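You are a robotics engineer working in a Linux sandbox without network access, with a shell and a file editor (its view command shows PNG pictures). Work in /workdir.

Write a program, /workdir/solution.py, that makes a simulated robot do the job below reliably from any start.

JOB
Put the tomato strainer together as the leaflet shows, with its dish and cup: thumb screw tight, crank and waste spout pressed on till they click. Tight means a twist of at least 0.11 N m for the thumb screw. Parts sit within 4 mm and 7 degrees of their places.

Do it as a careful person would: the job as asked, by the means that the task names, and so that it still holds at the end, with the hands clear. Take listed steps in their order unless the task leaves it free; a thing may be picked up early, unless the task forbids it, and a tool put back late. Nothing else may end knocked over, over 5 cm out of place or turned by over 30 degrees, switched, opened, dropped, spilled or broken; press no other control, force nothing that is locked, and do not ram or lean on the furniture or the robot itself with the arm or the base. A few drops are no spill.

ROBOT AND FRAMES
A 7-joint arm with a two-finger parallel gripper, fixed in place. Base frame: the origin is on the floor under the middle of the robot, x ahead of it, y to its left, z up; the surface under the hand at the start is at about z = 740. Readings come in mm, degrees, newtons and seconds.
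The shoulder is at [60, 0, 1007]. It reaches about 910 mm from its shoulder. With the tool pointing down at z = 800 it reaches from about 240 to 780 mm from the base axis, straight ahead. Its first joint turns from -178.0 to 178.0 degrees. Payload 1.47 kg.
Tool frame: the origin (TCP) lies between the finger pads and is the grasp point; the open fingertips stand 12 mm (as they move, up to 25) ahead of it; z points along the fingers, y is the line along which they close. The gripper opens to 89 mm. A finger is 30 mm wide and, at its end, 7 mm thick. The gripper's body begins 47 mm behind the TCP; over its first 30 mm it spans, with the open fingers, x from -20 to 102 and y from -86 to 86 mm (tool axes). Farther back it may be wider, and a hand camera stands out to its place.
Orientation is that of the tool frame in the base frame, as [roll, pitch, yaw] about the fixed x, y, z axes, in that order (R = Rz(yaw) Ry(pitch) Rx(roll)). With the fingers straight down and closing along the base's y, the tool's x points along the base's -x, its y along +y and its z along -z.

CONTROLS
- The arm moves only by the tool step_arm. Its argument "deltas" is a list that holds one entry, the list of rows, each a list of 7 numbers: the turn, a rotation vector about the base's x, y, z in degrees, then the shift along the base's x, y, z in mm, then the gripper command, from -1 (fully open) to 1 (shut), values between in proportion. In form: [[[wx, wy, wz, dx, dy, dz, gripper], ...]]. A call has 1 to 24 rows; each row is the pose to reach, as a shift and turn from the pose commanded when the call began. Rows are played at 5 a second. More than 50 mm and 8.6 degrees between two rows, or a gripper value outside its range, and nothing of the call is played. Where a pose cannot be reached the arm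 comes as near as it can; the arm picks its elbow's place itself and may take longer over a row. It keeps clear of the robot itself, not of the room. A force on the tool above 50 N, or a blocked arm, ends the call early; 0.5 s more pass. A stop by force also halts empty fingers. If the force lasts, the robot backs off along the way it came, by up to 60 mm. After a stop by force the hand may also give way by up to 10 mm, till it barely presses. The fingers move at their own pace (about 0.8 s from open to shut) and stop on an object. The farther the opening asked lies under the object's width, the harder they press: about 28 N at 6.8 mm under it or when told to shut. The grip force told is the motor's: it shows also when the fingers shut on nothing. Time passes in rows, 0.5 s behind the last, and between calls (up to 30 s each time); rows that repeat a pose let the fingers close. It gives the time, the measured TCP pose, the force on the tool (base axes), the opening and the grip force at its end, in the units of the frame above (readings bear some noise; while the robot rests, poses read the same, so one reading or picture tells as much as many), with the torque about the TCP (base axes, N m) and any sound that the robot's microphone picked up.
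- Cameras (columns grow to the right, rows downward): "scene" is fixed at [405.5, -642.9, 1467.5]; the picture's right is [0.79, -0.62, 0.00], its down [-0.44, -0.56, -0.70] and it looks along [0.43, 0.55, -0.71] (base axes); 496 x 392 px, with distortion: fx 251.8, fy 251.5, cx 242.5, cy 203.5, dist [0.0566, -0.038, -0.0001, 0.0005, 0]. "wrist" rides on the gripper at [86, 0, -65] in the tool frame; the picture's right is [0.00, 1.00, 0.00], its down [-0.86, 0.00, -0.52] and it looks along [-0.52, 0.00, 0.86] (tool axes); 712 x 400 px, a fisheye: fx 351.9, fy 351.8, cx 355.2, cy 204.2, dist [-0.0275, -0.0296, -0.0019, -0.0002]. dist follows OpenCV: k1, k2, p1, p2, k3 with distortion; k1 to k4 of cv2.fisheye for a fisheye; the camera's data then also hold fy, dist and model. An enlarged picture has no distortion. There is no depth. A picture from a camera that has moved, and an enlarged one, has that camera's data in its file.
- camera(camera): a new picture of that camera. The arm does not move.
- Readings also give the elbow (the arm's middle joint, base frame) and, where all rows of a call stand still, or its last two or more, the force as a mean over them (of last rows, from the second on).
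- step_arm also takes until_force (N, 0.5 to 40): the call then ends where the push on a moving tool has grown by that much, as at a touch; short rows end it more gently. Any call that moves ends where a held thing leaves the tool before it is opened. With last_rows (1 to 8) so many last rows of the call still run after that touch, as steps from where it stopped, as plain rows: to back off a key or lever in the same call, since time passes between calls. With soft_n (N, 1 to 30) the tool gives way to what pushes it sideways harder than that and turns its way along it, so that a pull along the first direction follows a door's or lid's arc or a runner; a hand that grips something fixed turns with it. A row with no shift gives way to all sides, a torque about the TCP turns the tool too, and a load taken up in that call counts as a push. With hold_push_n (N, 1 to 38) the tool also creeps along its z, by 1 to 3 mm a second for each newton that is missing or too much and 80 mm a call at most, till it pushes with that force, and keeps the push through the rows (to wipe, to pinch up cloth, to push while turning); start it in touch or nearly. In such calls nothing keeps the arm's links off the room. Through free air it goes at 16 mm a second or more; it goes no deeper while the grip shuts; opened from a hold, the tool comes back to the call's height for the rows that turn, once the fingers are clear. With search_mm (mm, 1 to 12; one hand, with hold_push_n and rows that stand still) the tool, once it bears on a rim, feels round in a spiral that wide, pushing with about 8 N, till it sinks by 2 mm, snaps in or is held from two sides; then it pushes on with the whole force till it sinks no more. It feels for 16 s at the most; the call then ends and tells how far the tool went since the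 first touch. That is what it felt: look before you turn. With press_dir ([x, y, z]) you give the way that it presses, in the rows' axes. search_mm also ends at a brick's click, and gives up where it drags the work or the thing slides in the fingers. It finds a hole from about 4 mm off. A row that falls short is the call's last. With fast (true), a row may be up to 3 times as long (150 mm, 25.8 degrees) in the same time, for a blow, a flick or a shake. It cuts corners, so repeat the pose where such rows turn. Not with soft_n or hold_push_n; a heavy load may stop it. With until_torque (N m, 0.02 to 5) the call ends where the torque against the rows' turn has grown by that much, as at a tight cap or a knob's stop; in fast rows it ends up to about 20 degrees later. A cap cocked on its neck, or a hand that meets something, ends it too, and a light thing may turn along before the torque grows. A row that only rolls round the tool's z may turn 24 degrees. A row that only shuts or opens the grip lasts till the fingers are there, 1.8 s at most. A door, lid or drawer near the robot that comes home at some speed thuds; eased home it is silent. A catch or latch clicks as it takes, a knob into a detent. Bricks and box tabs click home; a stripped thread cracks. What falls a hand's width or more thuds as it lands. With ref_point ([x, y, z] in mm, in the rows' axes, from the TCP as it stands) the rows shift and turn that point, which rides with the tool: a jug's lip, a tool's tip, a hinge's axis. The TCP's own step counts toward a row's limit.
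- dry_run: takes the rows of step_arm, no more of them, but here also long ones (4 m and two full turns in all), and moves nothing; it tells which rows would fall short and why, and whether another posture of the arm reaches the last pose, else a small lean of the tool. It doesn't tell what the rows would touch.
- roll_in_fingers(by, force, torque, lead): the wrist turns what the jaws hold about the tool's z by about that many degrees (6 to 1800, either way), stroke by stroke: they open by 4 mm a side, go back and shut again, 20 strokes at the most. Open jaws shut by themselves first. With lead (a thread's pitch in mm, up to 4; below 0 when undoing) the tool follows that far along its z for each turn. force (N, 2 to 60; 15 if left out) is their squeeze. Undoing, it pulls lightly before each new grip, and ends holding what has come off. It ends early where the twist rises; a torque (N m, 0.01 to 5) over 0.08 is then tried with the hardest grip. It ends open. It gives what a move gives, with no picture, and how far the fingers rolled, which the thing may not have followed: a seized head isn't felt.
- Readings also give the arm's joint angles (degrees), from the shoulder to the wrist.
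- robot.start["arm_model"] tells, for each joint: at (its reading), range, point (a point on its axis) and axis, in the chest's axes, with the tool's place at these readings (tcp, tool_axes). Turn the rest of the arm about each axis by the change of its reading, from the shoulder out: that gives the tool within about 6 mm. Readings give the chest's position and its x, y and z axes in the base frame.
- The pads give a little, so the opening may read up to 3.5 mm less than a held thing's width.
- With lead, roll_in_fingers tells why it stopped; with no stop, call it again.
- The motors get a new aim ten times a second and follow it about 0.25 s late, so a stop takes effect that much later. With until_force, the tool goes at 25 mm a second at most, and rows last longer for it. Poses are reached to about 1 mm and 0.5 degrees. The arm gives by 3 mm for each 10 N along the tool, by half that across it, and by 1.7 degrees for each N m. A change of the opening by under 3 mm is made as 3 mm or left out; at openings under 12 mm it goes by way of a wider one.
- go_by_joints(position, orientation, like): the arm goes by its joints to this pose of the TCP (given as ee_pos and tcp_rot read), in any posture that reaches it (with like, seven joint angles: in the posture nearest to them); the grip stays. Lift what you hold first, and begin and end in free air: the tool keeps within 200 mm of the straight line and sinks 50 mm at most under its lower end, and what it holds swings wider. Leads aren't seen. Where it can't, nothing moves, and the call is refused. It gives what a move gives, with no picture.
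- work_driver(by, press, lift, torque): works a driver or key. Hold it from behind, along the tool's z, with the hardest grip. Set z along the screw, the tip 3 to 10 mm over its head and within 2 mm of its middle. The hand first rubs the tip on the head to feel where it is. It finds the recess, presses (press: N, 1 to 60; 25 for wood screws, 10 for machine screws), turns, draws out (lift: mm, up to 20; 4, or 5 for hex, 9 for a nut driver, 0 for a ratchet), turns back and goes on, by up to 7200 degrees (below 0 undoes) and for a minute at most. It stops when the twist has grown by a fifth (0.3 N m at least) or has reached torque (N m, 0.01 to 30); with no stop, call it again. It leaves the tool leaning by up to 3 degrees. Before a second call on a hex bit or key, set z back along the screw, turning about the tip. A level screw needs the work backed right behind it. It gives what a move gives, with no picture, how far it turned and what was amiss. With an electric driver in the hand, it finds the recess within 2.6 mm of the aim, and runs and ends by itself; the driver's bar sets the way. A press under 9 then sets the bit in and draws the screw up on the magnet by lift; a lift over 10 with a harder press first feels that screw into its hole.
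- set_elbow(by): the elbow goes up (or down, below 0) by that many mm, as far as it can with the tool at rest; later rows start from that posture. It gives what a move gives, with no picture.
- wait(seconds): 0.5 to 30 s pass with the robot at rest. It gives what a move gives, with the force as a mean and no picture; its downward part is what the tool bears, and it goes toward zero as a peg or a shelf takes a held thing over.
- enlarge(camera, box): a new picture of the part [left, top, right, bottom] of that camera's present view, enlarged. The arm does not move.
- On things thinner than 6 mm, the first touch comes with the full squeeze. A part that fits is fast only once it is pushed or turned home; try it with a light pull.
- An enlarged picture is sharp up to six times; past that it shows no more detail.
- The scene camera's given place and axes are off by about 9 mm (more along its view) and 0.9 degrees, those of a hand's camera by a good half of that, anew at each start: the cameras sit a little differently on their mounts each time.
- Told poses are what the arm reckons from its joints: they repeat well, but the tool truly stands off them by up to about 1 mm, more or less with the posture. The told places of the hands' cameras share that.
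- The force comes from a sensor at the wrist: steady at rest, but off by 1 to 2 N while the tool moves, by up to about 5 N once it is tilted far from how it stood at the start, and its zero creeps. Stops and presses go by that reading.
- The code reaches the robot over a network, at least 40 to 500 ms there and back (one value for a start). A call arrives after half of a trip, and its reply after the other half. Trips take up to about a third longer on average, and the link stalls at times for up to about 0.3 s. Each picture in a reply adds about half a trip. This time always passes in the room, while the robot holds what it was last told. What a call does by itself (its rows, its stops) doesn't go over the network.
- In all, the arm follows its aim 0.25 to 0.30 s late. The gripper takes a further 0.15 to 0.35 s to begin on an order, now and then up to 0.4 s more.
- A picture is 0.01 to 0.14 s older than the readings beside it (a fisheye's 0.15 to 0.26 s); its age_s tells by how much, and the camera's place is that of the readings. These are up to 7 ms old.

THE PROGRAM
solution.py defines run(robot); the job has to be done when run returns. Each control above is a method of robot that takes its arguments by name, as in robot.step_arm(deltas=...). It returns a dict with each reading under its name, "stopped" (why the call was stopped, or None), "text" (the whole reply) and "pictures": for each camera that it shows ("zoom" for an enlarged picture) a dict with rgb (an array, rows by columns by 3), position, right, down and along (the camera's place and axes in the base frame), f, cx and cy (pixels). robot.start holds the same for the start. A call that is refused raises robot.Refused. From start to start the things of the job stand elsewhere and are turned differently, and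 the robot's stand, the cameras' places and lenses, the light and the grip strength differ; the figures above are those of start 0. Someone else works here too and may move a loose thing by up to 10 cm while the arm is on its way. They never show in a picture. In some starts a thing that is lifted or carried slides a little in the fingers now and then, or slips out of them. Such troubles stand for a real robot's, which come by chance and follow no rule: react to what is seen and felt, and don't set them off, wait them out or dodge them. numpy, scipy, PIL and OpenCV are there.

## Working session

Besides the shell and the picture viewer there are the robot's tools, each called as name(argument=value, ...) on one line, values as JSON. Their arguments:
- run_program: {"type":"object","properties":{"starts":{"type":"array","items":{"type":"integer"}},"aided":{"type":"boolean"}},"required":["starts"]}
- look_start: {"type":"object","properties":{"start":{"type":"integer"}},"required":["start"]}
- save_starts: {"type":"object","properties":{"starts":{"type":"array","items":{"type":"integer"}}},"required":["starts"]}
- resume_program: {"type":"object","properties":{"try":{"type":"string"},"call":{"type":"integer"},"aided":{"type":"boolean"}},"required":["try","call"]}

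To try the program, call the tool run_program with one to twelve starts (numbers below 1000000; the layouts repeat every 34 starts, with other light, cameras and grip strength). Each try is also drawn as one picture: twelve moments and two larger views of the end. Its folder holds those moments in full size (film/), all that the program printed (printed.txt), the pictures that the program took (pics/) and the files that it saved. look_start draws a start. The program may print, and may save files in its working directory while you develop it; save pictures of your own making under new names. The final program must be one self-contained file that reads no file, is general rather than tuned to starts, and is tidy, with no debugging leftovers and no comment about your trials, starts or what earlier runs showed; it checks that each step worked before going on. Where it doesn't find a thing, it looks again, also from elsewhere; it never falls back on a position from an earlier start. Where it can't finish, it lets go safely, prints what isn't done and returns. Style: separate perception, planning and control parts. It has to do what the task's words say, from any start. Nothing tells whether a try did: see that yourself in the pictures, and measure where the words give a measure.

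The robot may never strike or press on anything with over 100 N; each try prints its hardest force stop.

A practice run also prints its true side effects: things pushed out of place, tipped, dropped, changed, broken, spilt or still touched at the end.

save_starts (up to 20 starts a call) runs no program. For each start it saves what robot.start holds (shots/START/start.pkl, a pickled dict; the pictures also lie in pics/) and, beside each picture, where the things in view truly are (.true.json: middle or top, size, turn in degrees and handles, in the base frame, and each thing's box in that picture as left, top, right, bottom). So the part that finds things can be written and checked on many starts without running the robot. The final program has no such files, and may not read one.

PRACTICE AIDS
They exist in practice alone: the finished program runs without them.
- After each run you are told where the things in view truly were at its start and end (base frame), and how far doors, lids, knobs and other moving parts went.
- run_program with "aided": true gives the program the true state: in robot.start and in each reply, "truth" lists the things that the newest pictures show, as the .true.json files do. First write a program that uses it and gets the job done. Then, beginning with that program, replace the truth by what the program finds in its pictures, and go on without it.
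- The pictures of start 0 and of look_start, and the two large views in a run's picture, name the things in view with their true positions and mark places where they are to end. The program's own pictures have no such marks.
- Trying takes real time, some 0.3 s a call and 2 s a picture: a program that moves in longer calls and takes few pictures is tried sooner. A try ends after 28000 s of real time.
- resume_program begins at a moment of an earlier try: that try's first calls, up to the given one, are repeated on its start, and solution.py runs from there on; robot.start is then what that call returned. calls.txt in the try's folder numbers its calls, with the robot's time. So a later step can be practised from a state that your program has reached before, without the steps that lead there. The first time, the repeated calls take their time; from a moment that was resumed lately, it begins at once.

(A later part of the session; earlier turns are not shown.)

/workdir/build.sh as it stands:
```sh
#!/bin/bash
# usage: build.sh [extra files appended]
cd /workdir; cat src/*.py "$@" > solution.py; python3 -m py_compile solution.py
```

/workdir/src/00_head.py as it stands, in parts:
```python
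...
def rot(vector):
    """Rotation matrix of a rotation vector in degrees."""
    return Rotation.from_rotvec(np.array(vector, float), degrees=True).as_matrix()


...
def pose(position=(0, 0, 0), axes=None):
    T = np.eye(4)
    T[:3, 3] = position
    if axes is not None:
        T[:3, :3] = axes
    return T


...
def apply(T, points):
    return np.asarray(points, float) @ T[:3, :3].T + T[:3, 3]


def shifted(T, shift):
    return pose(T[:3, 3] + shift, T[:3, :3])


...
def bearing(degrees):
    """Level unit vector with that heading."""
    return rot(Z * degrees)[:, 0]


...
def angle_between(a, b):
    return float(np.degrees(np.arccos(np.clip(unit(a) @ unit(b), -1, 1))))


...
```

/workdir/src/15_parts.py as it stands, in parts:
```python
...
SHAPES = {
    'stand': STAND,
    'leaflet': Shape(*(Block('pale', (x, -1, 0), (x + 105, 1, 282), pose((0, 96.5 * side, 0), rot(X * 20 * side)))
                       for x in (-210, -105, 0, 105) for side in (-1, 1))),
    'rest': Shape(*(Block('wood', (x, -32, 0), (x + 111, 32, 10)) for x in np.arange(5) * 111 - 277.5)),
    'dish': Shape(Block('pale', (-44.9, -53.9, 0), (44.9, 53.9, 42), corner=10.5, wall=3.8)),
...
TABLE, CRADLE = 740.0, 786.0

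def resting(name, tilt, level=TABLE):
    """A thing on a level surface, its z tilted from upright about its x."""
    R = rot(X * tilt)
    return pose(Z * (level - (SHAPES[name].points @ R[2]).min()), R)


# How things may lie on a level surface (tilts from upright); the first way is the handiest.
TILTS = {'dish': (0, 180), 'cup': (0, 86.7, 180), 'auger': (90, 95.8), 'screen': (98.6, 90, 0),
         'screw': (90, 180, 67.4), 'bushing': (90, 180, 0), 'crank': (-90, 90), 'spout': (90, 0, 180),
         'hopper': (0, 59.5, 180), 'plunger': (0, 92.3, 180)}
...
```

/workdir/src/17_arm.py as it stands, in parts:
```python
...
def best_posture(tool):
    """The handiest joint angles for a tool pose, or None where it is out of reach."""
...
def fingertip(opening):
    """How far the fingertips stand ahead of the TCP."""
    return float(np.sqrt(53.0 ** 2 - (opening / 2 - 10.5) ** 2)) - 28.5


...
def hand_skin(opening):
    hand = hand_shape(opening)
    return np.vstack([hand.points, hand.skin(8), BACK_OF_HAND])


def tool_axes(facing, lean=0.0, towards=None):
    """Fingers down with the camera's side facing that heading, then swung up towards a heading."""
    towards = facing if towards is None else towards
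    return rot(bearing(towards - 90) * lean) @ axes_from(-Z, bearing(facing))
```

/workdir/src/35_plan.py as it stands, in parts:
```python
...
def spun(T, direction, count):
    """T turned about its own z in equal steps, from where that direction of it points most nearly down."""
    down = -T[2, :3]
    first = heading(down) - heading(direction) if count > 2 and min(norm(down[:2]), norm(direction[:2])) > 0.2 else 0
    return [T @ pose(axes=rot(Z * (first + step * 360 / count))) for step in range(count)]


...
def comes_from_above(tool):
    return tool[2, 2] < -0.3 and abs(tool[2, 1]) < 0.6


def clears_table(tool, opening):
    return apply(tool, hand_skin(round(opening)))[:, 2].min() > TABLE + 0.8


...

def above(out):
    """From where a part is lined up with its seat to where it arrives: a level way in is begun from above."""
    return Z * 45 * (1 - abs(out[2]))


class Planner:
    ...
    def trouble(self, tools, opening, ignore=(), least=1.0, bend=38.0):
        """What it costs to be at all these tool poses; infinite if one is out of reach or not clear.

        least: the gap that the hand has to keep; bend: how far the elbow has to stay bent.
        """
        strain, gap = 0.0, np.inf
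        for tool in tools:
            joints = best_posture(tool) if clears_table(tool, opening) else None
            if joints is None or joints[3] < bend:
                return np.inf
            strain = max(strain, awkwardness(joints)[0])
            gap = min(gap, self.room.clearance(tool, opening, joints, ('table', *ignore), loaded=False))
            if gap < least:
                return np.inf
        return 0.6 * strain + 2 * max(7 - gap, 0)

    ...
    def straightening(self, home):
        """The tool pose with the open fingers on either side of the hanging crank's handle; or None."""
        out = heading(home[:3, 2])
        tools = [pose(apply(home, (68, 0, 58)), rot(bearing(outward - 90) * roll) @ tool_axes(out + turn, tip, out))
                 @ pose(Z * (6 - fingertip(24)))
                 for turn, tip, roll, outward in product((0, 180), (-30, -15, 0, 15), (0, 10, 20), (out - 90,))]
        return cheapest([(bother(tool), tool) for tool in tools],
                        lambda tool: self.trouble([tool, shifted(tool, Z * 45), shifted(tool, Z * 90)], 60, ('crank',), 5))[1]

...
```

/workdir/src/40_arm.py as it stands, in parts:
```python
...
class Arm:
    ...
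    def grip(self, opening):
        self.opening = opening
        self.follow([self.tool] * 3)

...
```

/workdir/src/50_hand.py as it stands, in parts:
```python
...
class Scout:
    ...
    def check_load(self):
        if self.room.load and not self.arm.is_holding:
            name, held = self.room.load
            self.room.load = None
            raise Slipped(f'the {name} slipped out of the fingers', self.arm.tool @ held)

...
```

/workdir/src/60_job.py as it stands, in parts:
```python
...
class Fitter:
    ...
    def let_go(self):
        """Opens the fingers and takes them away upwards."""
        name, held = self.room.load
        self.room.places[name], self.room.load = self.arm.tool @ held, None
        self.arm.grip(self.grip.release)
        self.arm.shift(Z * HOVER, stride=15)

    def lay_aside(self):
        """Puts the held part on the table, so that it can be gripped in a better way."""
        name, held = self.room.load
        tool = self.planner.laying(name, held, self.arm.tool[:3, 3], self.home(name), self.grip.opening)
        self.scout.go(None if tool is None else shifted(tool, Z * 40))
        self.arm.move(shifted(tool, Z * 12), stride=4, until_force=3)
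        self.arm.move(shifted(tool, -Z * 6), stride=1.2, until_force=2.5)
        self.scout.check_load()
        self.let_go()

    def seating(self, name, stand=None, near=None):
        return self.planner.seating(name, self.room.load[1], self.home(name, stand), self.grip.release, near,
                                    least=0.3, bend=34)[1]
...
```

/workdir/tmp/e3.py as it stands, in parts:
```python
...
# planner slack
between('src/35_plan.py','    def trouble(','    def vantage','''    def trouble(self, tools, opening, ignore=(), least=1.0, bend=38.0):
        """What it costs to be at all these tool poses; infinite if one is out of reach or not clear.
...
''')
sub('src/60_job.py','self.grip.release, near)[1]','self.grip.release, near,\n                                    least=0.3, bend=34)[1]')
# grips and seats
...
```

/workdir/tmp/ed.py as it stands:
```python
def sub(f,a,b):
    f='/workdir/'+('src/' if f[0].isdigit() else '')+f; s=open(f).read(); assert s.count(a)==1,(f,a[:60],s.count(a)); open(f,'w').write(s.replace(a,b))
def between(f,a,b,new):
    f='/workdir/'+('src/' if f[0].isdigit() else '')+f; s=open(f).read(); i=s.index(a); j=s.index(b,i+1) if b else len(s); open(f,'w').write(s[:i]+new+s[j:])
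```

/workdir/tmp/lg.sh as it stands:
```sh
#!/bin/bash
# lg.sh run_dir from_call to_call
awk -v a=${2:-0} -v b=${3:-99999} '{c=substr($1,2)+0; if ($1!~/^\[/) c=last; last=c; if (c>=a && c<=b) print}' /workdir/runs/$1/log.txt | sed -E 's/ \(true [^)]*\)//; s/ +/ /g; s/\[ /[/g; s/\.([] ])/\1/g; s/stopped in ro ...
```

run_program(starts=[3,5,11,12], aided=true)

```text
start 3: the program ran to its end; ended at 812 s after 347 calls; force stops 0; side effects: none; picture: runs/028_start3/film.png
truly, at the start (base frame, mm): pulp dish middle [537.0, -316.0, 761.0], turned -171.0 degrees; skins cup middle [656.0, 27.0, 766.0], turned -140.0 degrees; strainer auger middle [362.0, 73.0, 787.0], turned -91.0 degrees; strainer screen middle [359.0, -140.0, 786.0], turned -91.0 degrees; shaft bushing middle [364.0, 231.0, 786.0], turned -91.0 degrees; strainer hopper middle [715.0, 408.0, 784.0], turned -155.0 degrees; strainer plunger middle [574.0, 368.0, 804.0], turned -11.0 degrees; thumb screw middle [534.0, 543.0, 752.0], turned -147.0 degrees; strainer crank middle [478.0, 346.0, 751.0], turned -165.0 degrees; waste spout middle [357.0, -265.0, 786.0], turned -117.0 degrees
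truly, at the end (base frame, mm): pulp dish middle [520.0, 96.0, 775.0], turned 90.0 degrees; skins cup middle [520.0, 7.0, 780.0], turned -54.0 degrees; strainer screen middle [520.0, 114.0, 844.0], turned 84.0 degrees; shaft bushing middle [520.0, 262.0, 844.0], turned 64.0 degrees; strainer hopper middle [521.0, 220.0, 923.0], turned -155.0 degrees; strainer plunger middle [521.0, 219.0, 941.0], turned -54.0 degrees; thumb screw middle [520.0, 157.0, 888.0], turned -57.0 degrees; strainer crank middle [519.0, 309.0, 810.0], turned 1.0 degrees; waste spout middle [520.0, 46.0, 842.0], turned 92.0 degrees; drying rest middle [360.0, -23.0, 763.0], turned -91.0 degrees
The strainer is put together.

start 5: the program ran to its end; ended at 375 s after 163 calls; force stops 0; side effects: none; picture: runs/028_start5/film.png
truly, at the start (base frame, mm): pulp dish middle [709.0, -252.0, 761.0], turned -30.0 degrees; skins cup middle [624.0, -59.0, 766.0], turned 152.0 degrees; strainer auger middle [477.0, 160.0, 787.0], turned -91.0 degrees; strainer screen middle [473.0, -54.0, 786.0], turned -91.0 degrees; shaft bushing middle [480.0, 318.0, 786.0], turned -91.0 degrees; strainer hopper middle [761.0, 419.0, 784.0], turned 100.0 degrees; strainer plunger middle [516.0, 456.0, 804.0], turned 168.0 degrees; thumb screw middle [628.0, 539.0, 752.0], turned 173.0 degrees; strainer crank middle [424.0, 422.0, 751.0], turned 161.0 degrees; waste spout middle [470.0, -179.0, 786.0], turned -118.0 degrees; drying rest middle [475.0, 64.0, 763.0], turned -91.0 degrees
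truly, at the end (base frame, mm): pulp dish middle [620.0, 146.0, 775.0], turned -90.0 degrees; skins cup middle [619.0, 58.0, 780.0], turned -117.0 degrees; strainer auger middle [620.0, 229.0, 844.0], turned -4.0 degrees; strainer screen middle [621.0, 164.0, 843.0], turned 62.0 degrees; shaft bushing middle [481.0, 318.0, 786.0], turned -167.0 degrees; strainer hopper middle [761.0, 419.0, 784.0], turned 100.0 degrees; strainer plunger middle [516.0, 456.0, 804.0], turned 168.0 degrees; thumb screw middle [628.0, 537.0, 753.0], turned -97.0 degrees; strainer crank middle [424.0, 422.0, 751.0], turned 161.0 degrees; waste spout middle [470.0, -179.0, 786.0], turned -20.0 degrees; drying rest middle [475.0, 64.0, 763.0], turned -91.0 degrees
Trying again: no pose of the hand is in reach and clear.
Trying again: no pose of the hand is in reach and clear.
Trying again: no pose of the hand is in reach and clear.
Trying again: no pose of the hand is in reach and clear.
Trying again: no pose of the hand is in reach and clear.
Trying again: no pose of the hand is in reach and clear.
Trying again: no pose of the hand is in reach and clear.
Trying again: no pose of the hand is in reach and clear.
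Stopped: no pose of the hand is in reach and clear.
Not done: screw, bushing, crank, spout, hopper, plunger.

start 11: the program ran to its end; ended at 807 s after 378 calls; force stops 0; side effects: none; picture: runs/028_start11/film.png
truly, at the start (base frame, mm): pulp dish middle [639.0, -362.0, 761.0], turned 97.0 degrees; skins cup middle [565.0, -114.0, 766.0], turned 10.0 degrees; strainer auger middle [476.0, -25.0, 787.0], turned -93.0 degrees; strainer screen middle [467.0, -239.0, 786.0], turned -93.0 degrees; shaft bushing middle [484.0, 132.0, 786.0], turned -93.0 degrees; strainer hopper middle [805.0, 356.0, 784.0], turned -56.0 degrees; strainer plunger middle [559.0, 488.0, 804.0], turned -126.0 degrees; thumb screw middle [842.0, 141.0, 752.0], turned 80.0 degrees; strainer crank middle [522.0, 237.0, 751.0], turned -174.0 degrees; waste spout middle [461.0, -364.0, 786.0], turned -119.0 degrees; drying rest middle [472.0, -121.0, 763.0], turned -93.0 degrees
truly, at the end (base frame, mm): pulp dish middle [671.0, -4.0, 775.0], turned 90.0 degrees; skins cup middle [669.0, -92.0, 780.0], turned -43.0 degrees; strainer screen middle [671.0, 14.0, 844.0], turned 49.0 degrees; shaft bushing middle [670.0, 162.0, 844.0], turned 13.0 degrees; strainer hopper middle [670.0, 120.0, 923.0], turned -64.0 degrees; strainer plunger middle [670.0, 120.0, 941.0], turned -150.0 degrees; thumb screw middle [670.0, 57.0, 888.0], turned -71.0 degrees; strainer crank middle [670.0, 209.0, 810.0], turned 174.0 degrees; waste spout middle [672.0, -54.0, 842.0], turned 79.0 degrees; drying rest middle [473.0, -121.0, 763.0], turned -93.0 degrees
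Trying again: the screw is not where it was.
The strainer is put together.

start 12: the program ran to its end; ended at 903 s after 377 calls; force stops 0; side effects: none; picture: runs/028_start12/film.png
truly, at the start (base frame, mm): pulp dish middle [631.0, -186.0, 761.0], turned -17.0 degrees; skins cup middle [547.0, -353.0, 766.0], turned -162.0 degrees; strainer auger middle [381.0, 133.0, 787.0], turned -81.0 degrees; strainer screen middle [413.0, -78.0, 786.0], turned -81.0 degrees; shaft bushing middle [357.0, 289.0, 786.0], turned -82.0 degrees; strainer hopper middle [658.0, 208.0, 784.0], turned 99.0 degrees; strainer plunger middle [624.0, 418.0, 804.0], turned -100.0 degrees; thumb screw middle [419.0, 664.0, 752.0], turned -164.0 degrees; strainer crank middle [419.0, 379.0, 751.0], turned 166.0 degrees; waste spout middle [431.0, -202.0, 786.0], turned -108.0 degrees
truly, at the end (base frame, mm): pulp dish middle [570.0, 95.0, 775.0], turned -90.0 degrees; skins cup middle [570.0, 8.0, 780.0], turned 157.0 degrees; strainer screen middle [570.0, 114.0, 844.0], turned 60.0 degrees; shaft bushing middle [570.0, 262.0, 844.0], turned 72.0 degrees; strainer hopper middle [570.0, 220.0, 923.0], turned 67.0 degrees; strainer plunger middle [571.0, 220.0, 941.0], turned -58.0 degrees; thumb screw middle [570.0, 157.0, 888.0], turned -73.0 degrees; strainer crank middle [570.0, 309.0, 810.0], turned 171.0 degrees; waste spout middle [570.0, 46.0, 842.0], turned 48.0 degrees; drying rest middle [395.0, 38.0, 763.0], turned -81.0 degrees
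Trying again: the crank slipped out of the fingers.
The strainer is put together.
```

```bash
cd /workdir; W=190 tmp/lg.sh 028_start5 135 170; W=170 tmp/lg.sh 028_start12 0 999 | grep -A32 "STEP place crank"
```

```text
[135 309s] lying screw q=0.82 moved [-1.5 -1.2 0.3] 6deg err [0.5 -0.9 0.6]
[135 309s] grasp screw cost 175 #42 [628 533 769] lean 37>82 face 83
[139 320s] took screw gap 38.1 28.6
[141 321s] held screw q=0.95 gap 38.1 change [-2.3 -0.1 0.6 -0.9 4.5 -1.3] err [1 -1.5 -1.6]
[141 321s] laying screw None
[141 321s] PRINT Trying again: no pose of the hand is in reach and clear.
[143 328s] held screw q=0.94 gap 38.1 change [-0.5 -0.1 -0.6 -0.5 2.5 -0.2] err [1 -1.5 -1.2]
[143 328s] laying screw None
[143 328s] PRINT Trying again: no pose of the hand is in reach and clear.
[145 335s] held screw q=0.93 gap 38.1 change [-4.8 0 -1.3 0.3 15.1 -0.4] err [1 -1.5 -1.2]
[145 335s] laying screw None
[145 335s] PRINT Trying again: no pose of the hand is in reach and clear.
[147 342s] held screw q=0.93 gap 38.1 change [-0.3 0 -0.2 0.1 1.3 -0.3] err [1 -1.5 -1.1]
[147 342s] laying screw None
[147 342s] PRINT Trying again: no pose of the hand is in reach and clear.
[149 346s] held screw q=0.93 gap 38.1 change [-0.4 0 -0.1 0.1 1.1 -0 ] err [1 -1.6 -1.1]
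[149 346s] laying screw None
[149 346s] PRINT Trying again: no pose of the hand is in reach and clear.
[151 349s] held screw q=0.91 gap 38.1 change [-0.7 0 -0.3 0.1 2.3 0 ] err [1 -1.5 -1.2]
[151 349s] laying screw None
[151 349s] PRINT Trying again: no pose of the hand is in reach and clear.
[153 352s] held screw q=0.93 gap 38.1 change [0.7 -0 0.3 -0.2 -2.2 -0 ] err [1 -1.5 -1.1]
[153 352s] laying screw None
[153 352s] PRINT Trying again: no pose of the hand is in reach and clear.
[155 355s] held screw q=0.93 gap 38.1 change [-0.6 0 -0.1 0.2 1.7 0.1] err [1 -1.5 -1.2]
[155 355s] laying screw None
[155 355s] PRINT Trying again: no pose of the hand is in reach and clear.
[155 355s] laying screw None
[155 355s] PRINT Stopped: no pose of the hand is in reach and clear.
[156 360s] step_arm row 10: force [] F [0.1 -0.5 0.5] gap 38.1
[163 374s] PRINT Not done: screw, bushing, crank, spout, hopper, plunger.
[163 374s] END cpu 62
[224 619s] STEP place crank cpu 80
[224 619s] grasp crank cost 15 #44 [417 366 769] lean 0>77 face -13
[229 628s] lying crank q=0.94 moved [-0.2 0.7 -0.3] 1deg err [0.3 0.4 -0.2]
[229 628s] grasp crank cost 14 #44 [417 365 768] lean 0>-8 face -14
[233 637s] took crank gap 0.0 3.7
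[235 638s] PRINT Trying again: the crank slipped out of the fingers.
[235 638s] search crank [377.5 353 780.8] 0
[250 662s] lying crank q=0.81 moved [0.1 -0.5 -0.1] 0deg err [-0.4 0.1 -0.1]
[250 662s] lying crank q=0.81 moved [-0.6 0.7 -0.1] 1deg err [-0.4 0.1 -0.1]
[250 662s] lying crank q=0.32 moved [0.3 0.7 -0.1] 0deg err [4.2 24.1 -0.1]
[250 662s] lying crank q=0.81 moved [0.1 0.6 -0.1] 0deg err [-0.4 0.1 -0.1]
[250 662s] lying crank q=0.81 moved [-0.6 0.7 -0.1] 1deg err [-0.4 0.1 -0.1]
[250 662s] anyhow crank q=0.81 z [0.19, 0.98, -0.0] err [-0.4 0.1 -0.1]
[250 662s] confirm crank [377.3 353.6 751 ] True
[250 662s] grasp crank cost 14 #44 [416 368 768] lean 0>-169 face -11
[256 676s] lying crank q=0.94 moved [0.3 -0.1 0 ] 0deg err [-0.1 -0 -0.1]
[256 676s] grasp crank cost 14 #44 [416 368 768] lean 0>8 face -11
[260 685s] took crank gap 6.8 28.2
[262 686s] held crank q=0.93 gap 6.8 change [-0.4 -0.1 0.6 1 -0.4 0.4] err [0.2 0.3 -0.9]
[262 686s] carry line [417 382] h29 > [603 336] h139
[265 691s] stand from here [0.3 0.2 0.2]
[268 695s] held crank q=0.91 gap 6.8 change [-0.1 -0.1 0.1 0.3 -0 0.4] err [-0.9 1 -0.6]
[269 701s] step_arm None ['heard: snap'] F [-0.4 3.3 -2.2] gap 6.8
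[270 702s] push crank True short by -0.2 [601 294 872] lean 15>-5 face 1 F [0.9 8.4 -4.6] gap 7.1 j [39 25 -9 104 -8 38 36]
[272 706s] SHORT [600 294 931] lean 15>-3 face 0 got [601 288 933] lean 15>-6 face 1 [38 21 -9 100 -8 48 34] clock: 706.5 ee_pos: [601.4, 287.7, 933.3] tcp_rot: [178.0, -
[275 719s] seated crank q=0.98 offsets [0.6 0.8 0.2] in stand [-53.6 -0 104.1] err [-0.1 0.2 0.2]
[275 719s] STEP g crank cpu 86
[275 719s] hang crank 8.2
[286 743s] seated crank q=0.92 offsets [0.7 1.3 0.2] in stand [-53.7 0.3 103.6] err [0.4 0.4 -0.5]
[286 743s] hung True 0.2
[286 743s] STEP keep dish cpu 87
[288 745s] seated dish q=0.84 offsets [-3.4 2.4 1.7] in stand [126.6 -1.2 10.6] err [-0.9 -1.4 -3.4]
[292 751s] seated dish q=0.80 offsets [-0.4 1 2.1] in stand [124.7 1.4 13.6] err [0.5 0.4 -0.4]
```

```bash
cd /workdir/tmp && python3 - <<'E'
from ed import *
between('35_plan.py','def clears_table(','def above(','''def over_table(tool, opening):
    """How much more room than it needs the hand has over the table."""
    return apply(tool, hand_skin(round(opening)))[:, 2].min() - TABLE - 0.8


def ways_to_lay(name, grip, opening):
    """Costs and poses in which the hand, at that pose in a part's frame, can leave the part on or just over the table."""
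    ways = []
    for rank, tilt in enumerate(TILTS[name]):
        T = spun(resting(name, tilt), grip[:3, 2], 4 if SHAPES[name].round and tilt % 180 else 1)[0]
        lift = max(0.2 - over_table(T @ grip, opening), 0)
        if comes_from_above(T @ grip) and lift < 10:
            ways.append((50 * rank + 0.3 * angle_between((T @ grip)[:3, 2], -Z) + 12 * lift, shifted(T, Z * lift)))
    return ways


''')
sub('35_plan.py','best_posture(tool) if clears_table(tool, opening) else None','best_posture(tool) if over_table(tool, opening) > 0 else None')
between('15_parts.py','def resting(','# How things may lie','''def on_table(name, T):
    """T lifted or lowered till the thing touches the table."""
    return shifted(T, Z * (TABLE - apply(T, SHAPES[name].points)[:, 2].min()))


def resting(name, tilt):
    """A thing on the table, its z tilted from upright about its x."""
    return on_table(name, pose(axes=rot(X * tilt)))


''')
sub('60_job.py','''        self.scout.check_load()
        self.let_go()

    def seating''','''        self.scout.check_load()
        self.let_go()
        self.room.places[name] = on_table(name, self.room.places[name])

    def seating''')
sub('35_plan.py','''rot(bearing(outward - 90) * roll) @ tool_axes(out + turn, tip, out))
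                 @ pose(Z * (6 - fingertip(24)))
                 for turn, tip, roll, outward in product((0, 180), (-30, -15, 0, 15), (0, 10, 20), (out - 90,))]''','''rot(bearing(out) * -roll) @ tool_axes(out + turn, tip, out))
                 @ pose(Z * (6 - fingertip(24)))
                 for turn, tip, roll in product((0, 180), (-30, -15, 0, 15), (0, 10, 20))]''')
E
grep -n "resting(\|clears_table" ../src/*.py sim.py g2.py; cat sim.py
```

```text
../src/15_parts.py:70:def resting(name, tilt):
../src/15_parts.py:85:    return cradled + [resting(name, tilt) for tilt in TILTS.get(name, (0,))]
../src/35_plan.py:47:        T = spun(resting(name, tilt), grip[:3, 2], 4 if SHAPES[name].round and tilt % 180 else 1)[0]
g2.py:8:            if not comes_from_above(tool) or not clears_table(tool,g.opening): continue
# kinematic dry run of the whole job: python3 sim.py mode seeds...   (mode: plain | moved | dropped)
from dev import *
import builtins
MOUNT0=pose((86.3,0,-64.6),axes_from((-.5166,0,.8562),Y))
START=pickle.load(open('/workdir/shots/0/start.pkl','rb'))
def layouts():
    L={}
    for f in sorted(f for f in glob.glob('/workdir/runs/*/d*_survey.pkl') if f[14:17]>='022'):
        s=int(f.split('_start')[1].split('/')[0])%34; c=f'/workdir/tmp/lay2_{s}.pkl'
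        if not os.path.exists(c):
            vs,P,_=pickle.load(open(f,'rb')); st=sorted(glob.glob(os.path.dirname(f)+'/s*_dish.state'))
            if not st: continue
            d=pickle.load(open(st[0],'rb')); pickle.dump((d['places'],d['table']),open(c,'wb'))
        L[s]=pickle.load(open(c,'rb'))
    return L
class FakeRobot:
    start=START
    class Refused(Exception): pass
def desc(T):
    l,f=lean_and_facing(T); return f'{T[:3,3].round()} lean {norm(l):.0f}>{heading(T[:3,2]):.0f} face {f:.0f}'
class SimArm(Arm):
    def __init__(s,robot):
        s.robot=robot; s.opening=FULL_OPENING; s.heard=''; s.q=np.array(START['joint angles'],float); s.T=tool_pose(s.q); s.g=FULL_OPENING; s.width=None; s.notes=[]; s.lines=0
    tool=property(lambda s:s.T); joints=property(lambda s:s.q); gap=property(lambda s:s.g); force=property(lambda s:np.zeros(3))
    is_holding=property(lambda s:s.g>s.opening+1)
    def rest(s,seconds=0): pass
    def follow(s,poses,**o):
        for T in poses:
            q=followed(s.q,T)
            if q is None: s.notes.append('unreachable '+desc(T)); return 'unreachable'
            s.T,s.q=T,q
        s.g=max(s.opening,s.width or 0)
    def swing(s,T,q): s.T,s.q=T,q
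    def roll(s,*a): return 'twist'
import dev; dev.Arm=SimArm
WAY=Router.way
def patch(job,log):
    f,sc,room,arm=job.fitter,job.scout,job.room,job.arm
    sc.inspect=lambda n:None; sc.inspect_load=lambda enough=0:0.9; sc.stand_from_here=lambda near:room.places['stand']
    sc.picture_of=lambda *a:None; sc.eyes.wide=lambda:None; sc.eyes.mount=MOUNT0
    def measure(n,v):
        if n=='crank':
            room.places[n]=f.home(n)@pose(axes=rot(Z*4))
        return True
    f.measure=measure
    seen=f.is_seated
    def is_seated(n):
        for lean in (65,20): measure(n,f.look_at_seat(n,lean))
        return f.is_home(n)
    f.is_seated=is_seated
    def push(n,tool): f.clicked.add(n); return not arm.move(tool)
    f.push_home=push
    la=f.lay_aside
    def lay(): log.append(f'lay {room.load[0]}'); la()
    f.lay_aside=lay
    g0=f.planner.grasp
    def grasp(n,place,home,near=None,regrip=True):
        r=g0(n,place,home,near,regrip)
        if regrip and r[1]: arm.width=r[1][0].width; job.last=r
        return r
    f.planner.grasp=grasp
    lg=f.let_go
    def let_go():
        n=room.load[0]; lg(); arm.width=None; low=apply(room.places[n],SHAPES[n].points)[:,2].min()
        if low<TABLE: room.places[n]=shifted(room.places[n],Z*(TABLE-low))
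    f.let_go=let_go
    def search(n,last,likely): raise SystemExit(f'LOST {n}')
    sc.search=search
    job.stats={}
    def way(s,manner,strain):
        t=time.time(); r=WAY(s,manner,strain); start,goal=s.stations[:2]; job.rt+=time.time()-t
        if r is None:
            job.stats['no'+manner.__name__]=job.stats.get('no'+manner.__name__,0)+1
            if strain==np.inf:
                log.append(f'NO ROUTE {manner.__name__} {desc(start)} -> {desc(goal)} {s.least.round()} load {room.load and room.load[0]}')
                pickle.dump((room.places,room.load,room.table,start,s.joints,goal,s.opening,0),open('/workdir/tmp/noroute.pkl','wb'))
        elif os.environ.get('V') and room.load:
            builtins.print('  ',room.load[0],manner.__name__,f'{time.time()-t:.1f}s',' > '.join(f"{apply(T@room.load[1],SHAPES[room.load[0]].centre).round()[:2]} h{s.height(T):.0f}" for T in [start]+[l[0][-1] for l in r]))
        return r
    Router.way=way; job.rt=0
    def survey():
        for spot in sc.SURVEY: sc.overlook(spot)
        stand=room.places['stand']; ahead=heading(stand[:3,1])
        for target,distance,facing,lean in CAL: sc.face(apply(stand,target),distance,ahead+facing,lean)
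    sc.survey=survey
CAL=(((-10,0,110),260,90,10),((20,0,120),230,0,0),((90,0,30),400,0,31),((30,0,120),260,0,55),((50,0,110),250,-90,0))
def disturb(room,name,rng,anyhow,far=100):
    T0=room.places.pop(name); c0=apply(T0,SHAPES[name].centre)
    for _ in range(500):
        ways=attitudes(name)[name in CRADLED:]
        way=ways[rng.integers(len(ways))] if anyhow else ways[0]
        T=turned(way,Z*rng.uniform(0,360),(0,0,0)) if anyhow else T0; c=c0+bearing(rng.uniform(0,360))*rng.uniform(30,far)
        T=shifted(T,(c-apply(T,SHAPES[name].centre))*(1,1,0)); pts=apply(T,part_skin(name))
        if room.gap(pts,('table',))>(1 if anyhow else 10) and min(room.from_table_edge(p) for p in pts[::15])>20: room.places[name]=T; return True
    room.places[name]=T0; return False
LOOSE=('block','hopper','dish','cup','crank','plunger','screw')
def synth(room,L,rng):
    stand=room.places['stand'][:3,3]
    for n in LOOSE: room.places.pop(n,None)
    for n in LOOSE:
        for _ in range(3000):
            P=L[rng.choice(sorted(L))][0]
            if n not in P: continue
            c=apply(P[n],SHAPES[n].centre)
            if n=='screw' and P[n][0,3]-P['stand'][0,3]>250: continue
            c=c-P['stand'][:3,3]+stand+rng.normal(0,60 if n not in('block','crank') else 25,3)
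            T=P[n] if n=='block' else turned(P[n],Z*(rng.normal(0,12) if n=='crank' else rng.uniform(0,360)),(0,0,0))
            T=shifted(T,(c-apply(T,SHAPES[n].centre))*(1,1,0)); pts=apply(T,part_skin(n))
            if 380<norm(c[:2])<(915 if n=='hopper' else 875) and room.gap(pts*(1,1,0)+Z*750,('table',))>(12 if n in('hopper','cup','crank') else 25) and room.gap(pts,('table',))>12 and min(room.from_table_edge(p) for p in pts[::9])>12 and not room.is_over('leaflet',c,20): room.places[n]=T; break
        else: raise SystemExit('no place for '+n)
def play(L,mode,seed,only=None):

    keys=sorted(L); s=keys[seed%len(keys)]; rng=np.random.default_rng(seed); log=[]
    job=Job(FakeRobot()); room=job.room; room.places={k:v.copy() for k,v in L[s][0].items()}; room.table=L[s][1]; patch(job,log)
    dev.print=lambda m:log.append(m) if 'is in its place' not in m else None
    if mode=='synth' or os.environ.get('SYNTH'): synth(room,L,rng)
    pickle.dump((room.places,room.table),open(f'/tmp/lay_{mode}{seed}.pkl','wb'))
    if mode!='plain':
        p0=job.persist; did=set()
        def persist(action,n):
            if n not in did and action.__name__ in('place','tighten_screw') and (mode!='moved' or n not in CRADLED) and (only is None or n in only):
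                did.add(n); mode=='synth' or disturb(room,n,rng,mode=='dropped' or n in CRADLED); T=room.places[n]; job.now=f'{n} at {room.centre(n).round()} z {T[:3,2].round(2)}'
                k=len(log); keep=(dict(room.places),room.table,job.arm.T,job.arm.q)
                try: ok=p0(action,n)
                except SystemExit as e: log.append(str(e)); ok=False
                if not ok:
                    pickle.dump(keep,open(f'/tmp/fail_{mode}{seed}_{n}.pkl','wb'))
                    log[k:]=['FAIL '+job.now+': '+' | '.join(dict.fromkeys(log[k:]))[:330]]
                    room.load=None; job.arm.width=None; room.places[n]=job.fitter.home(n); job.arm.T=pose((450,0,1100),tool_axes(0)); job.arm.q=best_posture(job.arm.T)
                else: log[k:]=[f'({n} x{len(log)-k})'] if len(log)>k else []
                return True
            return p0(action,n)
        job.persist=persist
    t=time.time()
    try: job.work(); job.withdraw()
    except (Mishap,SystemExit) as e: log.append(f'STOP {e}')
    builtins.print(f'seed {seed} layout {s} done {len(job.done)} {time.time()-t:.0f}s route {job.rt:.0f}s {job.stats}',*[m for m in log if m[0]=='('],flush=True)
    for m in dict.fromkeys(log+job.arm.notes):
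        if m[0]!='(': builtins.print('    ',m,flush=True)
if __name__=='__main__':
    L=layouts(); only=os.environ.get('ONLY'); 
    for seed in sys.argv[2:]: play(L,sys.argv[1],int(seed),only and only.split(','))
```

```bash
cd /workdir && sed -i "s/not clears_table(tool,g.opening)/over_table(tool,g.opening)<0/" tmp/g2.py && sed -i "s/if f\[14:17\]>='022'):/if f[14:17]>='022')[::-1]:/" tmp/sim.py && rm tmp/lay2_12.pkl && ./build.sh tmp/devlog.py && cd tmp && (OMP_NUM_THREADS=1 nohup python3 sim.py dropped 0 1 2 3 4 5 6 7 8 9 11 12 > /tmp/dropped1.log 2>&1 &)
```

```text
(no output)
```

run_program(starts=[5,13,14,15,16,17,18,19], aided=true)

```text
start 5: the program ran to its end; ended at 671 s after 283 calls; force stops 0; side effects: none; picture: runs/029_start5/film.png
truly, at the start (base frame, mm): pulp dish middle [709.0, -252.0, 761.0], turned -30.0 degrees; skins cup middle [624.0, -59.0, 766.0], turned 152.0 degrees; strainer auger middle [477.0, 160.0, 787.0], turned -91.0 degrees; strainer screen middle [473.0, -54.0, 786.0], turned -91.0 degrees; shaft bushing middle [480.0, 318.0, 786.0], turned -91.0 degrees; strainer hopper middle [761.0, 419.0, 784.0], turned 100.0 degrees; strainer plunger middle [516.0, 456.0, 804.0], turned 168.0 degrees; thumb screw middle [628.0, 539.0, 752.0], turned 173.0 degrees; strainer crank middle [424.0, 422.0, 751.0], turned 161.0 degrees; waste spout middle [470.0, -179.0, 786.0], turned -118.0 degrees; drying rest middle [475.0, 64.0, 763.0], turned -91.0 degrees
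truly, at the end (base frame, mm): pulp dish middle [620.0, 146.0, 775.0], turned -90.0 degrees; skins cup middle [621.0, 58.0, 780.0], turned -110.0 degrees; strainer auger middle [620.0, 229.0, 844.0], turned 180.0 degrees; strainer screen middle [620.0, 164.0, 843.0], turned 74.0 degrees; shaft bushing middle [481.0, 318.0, 786.0], turned 178.0 degrees; strainer hopper middle [761.0, 419.0, 784.0], turned 100.0 degrees; strainer plunger middle [516.0, 456.0, 804.0], turned 168.0 degrees; thumb screw middle [603.0, 528.0, 753.0], turned 89.0 degrees; strainer crank middle [424.0, 422.0, 751.0], turned 161.0 degrees; waste spout middle [471.0, -179.0, 786.0], turned -3.0 degrees; drying rest middle [476.0, 64.0, 763.0], turned -91.0 degrees
Trying again: the screw is not where it was.
Trying again: the screw is not where it was.
Trying again: the screw is not where it was.
Trying again: the screw is not where it was.
Not done: screw, bushing, crank, spout, hopper, plunger.

start 13: the program ran to its end; ended at 846 s after 360 calls; force stops 0; side effects: none; picture: runs/029_start13/film.png
truly, at the start (base frame, mm): pulp dish middle [609.0, -225.0, 761.0], turned -85.0 degrees; skins cup middle [672.0, -110.0, 766.0], turned -4.0 degrees; strainer auger middle [430.0, 223.0, 787.0], turned -93.0 degrees; strainer screen middle [418.0, 10.0, 786.0], turned -93.0 degrees; shaft bushing middle [439.0, 381.0, 786.0], turned -93.0 degrees; strainer hopper middle [628.0, 544.0, 784.0], turned -115.0 degrees; strainer plunger middle [405.0, 641.0, 808.0], turned -92.0 degrees; thumb screw middle [400.0, 743.0, 752.0], turned -55.0 degrees; strainer crank middle [451.0, 476.0, 751.0], turned -159.0 degrees; waste spout middle [411.0, -114.0, 786.0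], turned -120.0 degrees
truly, at the end (base frame, mm): pulp dish middle [570.0, 196.0, 775.0], turned -91.0 degrees; skins cup middle [570.0, 108.0, 780.0], turned 60.0 degrees; strainer screen middle [570.0, 214.0, 843.0], turned 30.0 degrees; strainer hopper middle [570.0, 320.0, 923.0], turned -109.0 degrees; strainer plunger middle [570.0, 320.0, 941.0], turned -97.0 degrees; thumb screw middle [570.0, 257.0, 888.0], turned 21.0 degrees; strainer crank middle [571.0, 409.0, 810.0], turned 179.0 degrees; waste spout middle [570.0, 146.0, 841.0], turned 59.0 degrees; drying rest middle [425.0, 128.0, 763.0], turned -93.0 degrees
Trying again: the plunger keeps the hand from the screw.
The strainer is put together.

start 14: the program ran to its end; ended at 890 s after 429 calls; force stops 0; side effects: none; picture: runs/029_start14/film.png
truly, at the start (base frame, mm): pulp dish middle [644.0, -404.0, 761.0], turned -7.0 degrees; skins cup middle [585.0, -266.0, 766.0], turned 97.0 degrees; strainer auger middle [403.0, -101.0, 787.0], turned -93.0 degrees; strainer screen middle [393.0, -314.0, 786.0], turned -93.0 degrees; shaft bushing middle [411.0, 57.0, 786.0], turned -93.0 degrees; strainer hopper middle [681.0, 171.0, 784.0], turned 97.0 degrees; strainer plunger middle [708.0, 294.0, 804.0], turned -152.0 degrees; thumb screw middle [503.0, 205.0, 752.0], turned 72.0 degrees; strainer crank middle [400.0, 194.0, 751.0], turned -163.0 degrees; waste spout middle [387.0, -439.0, 786.0], turned -119.0 degrees; peg block middle [400.0, 372.0, 752.0], turned -90.0 degrees
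truly, at the end (base frame, mm): pulp dish middle [570.0, -54.0, 775.0], turned -90.0 degrees; skins cup middle [570.0, -141.0, 780.0], turned 46.0 degrees; strainer screen middle [570.0, -36.0, 843.0], turned 146.0 degrees; shaft bushing middle [570.0, 112.0, 844.0], turned 96.0 degrees; strainer hopper middle [570.0, 70.0, 923.0], turned 138.0 degrees; strainer plunger middle [570.0, 69.0, 941.0], turned -159.0 degrees; thumb screw middle [570.0, 7.0, 888.0], turned -68.0 degrees; strainer crank middle [569.0, 160.0, 810.0], turned 1.0 degrees; waste spout middle [570.0, -104.0, 841.0], turned 45.0 degrees; drying rest middle [393.0, -197.0, 763.0], turned -92.0 degrees
Trying again: the fingers missed the bushing.
Trying again: the bushing slipped out of the fingers.
Trying again: the bushing slipped out of the fingers.
The strainer is put together.

start 15: the program ran to its end; ended at 823 s after 363 calls; force stops 0; side effects: none; picture: runs/029_start15/film.png
truly, at the start (base frame, mm): pulp dish middle [611.0, -227.0, 761.0], turned 132.0 degrees; skins cup middle [550.0, -97.0, 766.0], turned 114.0 degrees; strainer auger middle [409.0, 67.0, 787.0], turned -89.0 degrees; strainer screen middle [411.0, -147.0, 786.0], turned -89.0 degrees; shaft bushing middle [407.0, 225.0, 786.0], turned -89.0 degrees; strainer hopper middle [660.0, 361.0, 784.0], turned -2.0 degrees; strainer plunger middle [434.0, 576.0, 804.0], turned 121.0 degrees; thumb screw middle [495.0, 496.0, 752.0], turned 171.0 degrees; strainer crank middle [510.0, 336.0, 751.0], turned -173.0 degrees; waste spout middle [413.0, -272.0, 786.0], turned -116.0 degrees
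truly, at the end (base frame, mm): pulp dish middle [570.0, 96.0, 775.0], turned 90.0 degrees; skins cup middle [570.0, 8.0, 780.0], turned 50.0 degrees; strainer screen middle [570.0, 114.0, 844.0], turned 53.0 degrees; shaft bushing middle [570.0, 262.0, 844.0], turned 44.0 degrees; strainer hopper middle [571.0, 220.0, 923.0], turned -116.0 degrees; strainer plunger middle [571.0, 220.0, 941.0], turned 97.0 degrees; thumb screw middle [570.0, 157.0, 888.0], turned -72.0 degrees; strainer crank middle [570.0, 309.0, 810.0], turned 1.0 degrees; waste spout middle [570.0, 46.0, 841.0], turned 132.0 degrees; drying rest middle [411.0, -30.0, 763.0], turned -89.0 degrees
Trying again: there is no way to grip the screw.
The strainer is put together.

start 16: the program ran to its end; ended at 788 s after 382 calls; force stops 0; side effects: none; picture: runs/029_start16/film.png
truly, at the start (base frame, mm): pulp dish middle [616.0, -338.0, 761.0], turned 175.0 degrees; skins cup middle [508.0, -298.0, 766.0], turned 35.0 degrees; strainer auger middle [411.0, 22.0, 787.0], turned -92.0 degrees; strainer screen middle [403.0, -192.0, 786.0], turned -92.0 degrees; shaft bushing middle [417.0, 180.0, 786.0], turned -92.0 degrees; strainer hopper middle [658.0, 279.0, 784.0], turned -48.0 degrees; strainer plunger middle [524.0, 314.0, 804.0], turned 25.0 degrees; thumb screw middle [492.0, 399.0, 752.0], turned -29.0 degrees; strainer crank middle [384.0, 288.0, 751.0], turned 169.0 degrees; waste spout middle [399.0, -317.0, 786.0], turned -118.0 degrees; peg block middle [400.0, 472.0, 752.0], turned -90.0 degrees
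truly, at the end (base frame, mm): pulp dish middle [570.0, 47.0, 775.0], turned 90.0 degrees; skins cup middle [571.0, -42.0, 780.0], turned -8.0 degrees; strainer screen middle [571.0, 64.0, 844.0], turned 144.0 degrees; shaft bushing middle [570.0, 213.0, 844.0], turned 88.0 degrees; strainer hopper middle [571.0, 170.0, 923.0], turned 66.0 degrees; strainer plunger middle [571.0, 170.0, 941.0], turned 35.0 degrees; thumb screw middle [570.0, 107.0, 888.0], turned -58.0 degrees; strainer crank middle [570.0, 260.0, 810.0], turned 173.0 degrees; waste spout middle [572.0, -4.0, 842.0], turned 99.0 degrees; drying rest middle [408.0, -74.0, 763.0], turned -92.0 degrees
Trying again: the bushing slipped out of the fingers.
The strainer is put together.

start 17: the program ran to its end; ended at 749 s after 332 calls; force stops 0; side effects: none; picture: runs/029_start17/film.png
truly, at the start (base frame, mm): pulp dish middle [621.0, -132.0, 761.0], turned -9.0 degrees; skins cup middle [683.0, -322.0, 766.0], turned -80.0 degrees; strainer auger middle [493.0, 42.0, 787.0], turned -87.0 degrees; strainer screen middle [506.0, -171.0, 786.0], turned -86.0 degrees; shaft bushing middle [483.0, 200.0, 786.0], turned -87.0 degrees; strainer hopper middle [814.0, 411.0, 784.0], turned 72.0 degrees; strainer plunger middle [464.0, 423.0, 804.0], turned -141.0 degrees; thumb screw middle [644.0, 339.0, 752.0], turned 149.0 degrees; strainer crank middle [512.0, 313.0, 751.0], turned 172.0 degrees; waste spout middle [514.0, -296.0, 786.0], turned -113.0 degrees
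truly, at the end (base frame, mm): pulp dish middle [670.0, 96.0, 775.0], turned -90.0 degrees; skins cup middle [671.0, 8.0, 780.0], turned -87.0 degrees; strainer screen middle [670.0, 114.0, 843.0], turned 143.0 degrees; shaft bushing middle [670.0, 263.0, 844.0], turned 136.0 degrees; strainer hopper middle [670.0, 220.0, 923.0], turned 81.0 degrees; strainer plunger middle [671.0, 219.0, 941.0], turned -156.0 degrees; thumb screw middle [670.0, 157.0, 888.0], turned -96.0 degrees; strainer crank middle [671.0, 310.0, 810.0], turned 177.0 degrees; waste spout middle [670.0, 46.0, 841.0], turned 144.0 degrees; drying rest middle [499.0, -54.0, 763.0], turned -87.0 degrees
The strainer is put together.

start 18: the program ran to its end; ended at 742 s after 316 calls; force stops 0; side effects: none; picture: runs/029_start18/film.png
truly, at the start (base frame, mm): pulp dish middle [556.0, -249.0, 761.0], turned 171.0 degrees; skins cup middle [568.0, -47.0, 766.0], turned 118.0 degrees; strainer auger middle [405.0, 88.0, 787.0], turned -98.0 degrees; strainer screen middle [377.0, -123.0, 786.0], turned -97.0 degrees; shaft bushing middle [425.0, 245.0, 786.0], turned -98.0 degrees; strainer hopper middle [637.0, 643.0, 784.0], turned 142.0 degrees; strainer plunger middle [740.0, 406.0, 804.0], turned -105.0 degrees; thumb screw middle [516.0, 366.0, 752.0], turned 0.0 degrees; strainer crank middle [509.0, 454.0, 751.0], turned -156.0 degrees; waste spout middle [361.0, -247.0, 786.0], turned -124.0 degrees; drying rest middle [392.0, -7.0, 763.0], turned -97.0 degrees
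truly, at the end (base frame, mm): pulp dish middle [571.0, 146.0, 775.0], turned 90.0 degrees; skins cup middle [570.0, 57.0, 780.0], turned -147.0 degrees; strainer screen middle [570.0, 164.0, 843.0], turned 143.0 degrees; shaft bushing middle [570.0, 312.0, 844.0], turned 28.0 degrees; strainer hopper middle [570.0, 270.0, 923.0], turned -136.0 degrees; strainer plunger middle [570.0, 271.0, 941.0], turned -105.0 degrees; thumb screw middle [570.0, 207.0, 888.0], turned -57.0 degrees; strainer crank middle [570.0, 359.0, 810.0], turned 172.0 degrees; waste spout middle [571.0, 96.0, 841.0], turned 74.0 degrees; drying rest middle [393.0, -7.0, 763.0], turned -97.0 degrees
The strainer is put together.

start 19: the program ran to its end; ended at 1099 s after 427 calls; force stops 0; side effects: none; picture: runs/029_start19/film.png
truly, at the start (base frame, mm): pulp dish middle [635.0, -181.0, 761.0], turned 25.0 degrees; skins cup middle [675.0, 191.0, 766.0], turned -88.0 degrees; strainer auger middle [408.0, 87.0, 787.0], turned -88.0 degrees; strainer screen middle [417.0, -126.0, 786.0], turned -88.0 degrees; shaft bushing middle [402.0, 245.0, 786.0], turned -88.0 degrees; strainer hopper middle [705.0, 535.0, 784.0], turned -105.0 degrees; strainer plunger middle [544.0, 617.0, 804.0], turned 33.0 degrees; thumb screw middle [499.0, 427.0, 752.0], turned -177.0 degrees; strainer crank middle [386.0, 340.0, 751.0], turned 167.0 degrees; waste spout middle [422.0, -251.0, 786.0], turned -114.0 degrees; peg block middle [400.0, 522.0, 752.0], turned -90.0 degrees
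truly, at the end (base frame, mm): pulp dish middle [570.0, 95.0, 775.0], turned -90.0 degrees; skins cup middle [571.0, 8.0, 780.0], turned -148.0 degrees; strainer screen middle [570.0, 114.0, 843.0], turned 31.0 degrees; shaft bushing middle [570.0, 263.0, 844.0], turned 79.0 degrees; strainer hopper middle [570.0, 220.0, 923.0], turned -120.0 degrees; strainer plunger middle [570.0, 220.0, 941.0], turned 17.0 degrees; thumb screw middle [570.0, 157.0, 888.0], turned -59.0 degrees; strainer crank middle [571.0, 310.0, 810.0], turned 179.0 degrees; waste spout middle [571.0, 46.0, 841.0], turned 47.0 degrees; drying rest middle [413.0, -9.0, 763.0], turned -88.0 degrees
Trying again: the fingers missed the dish.
The strainer is put together.
```

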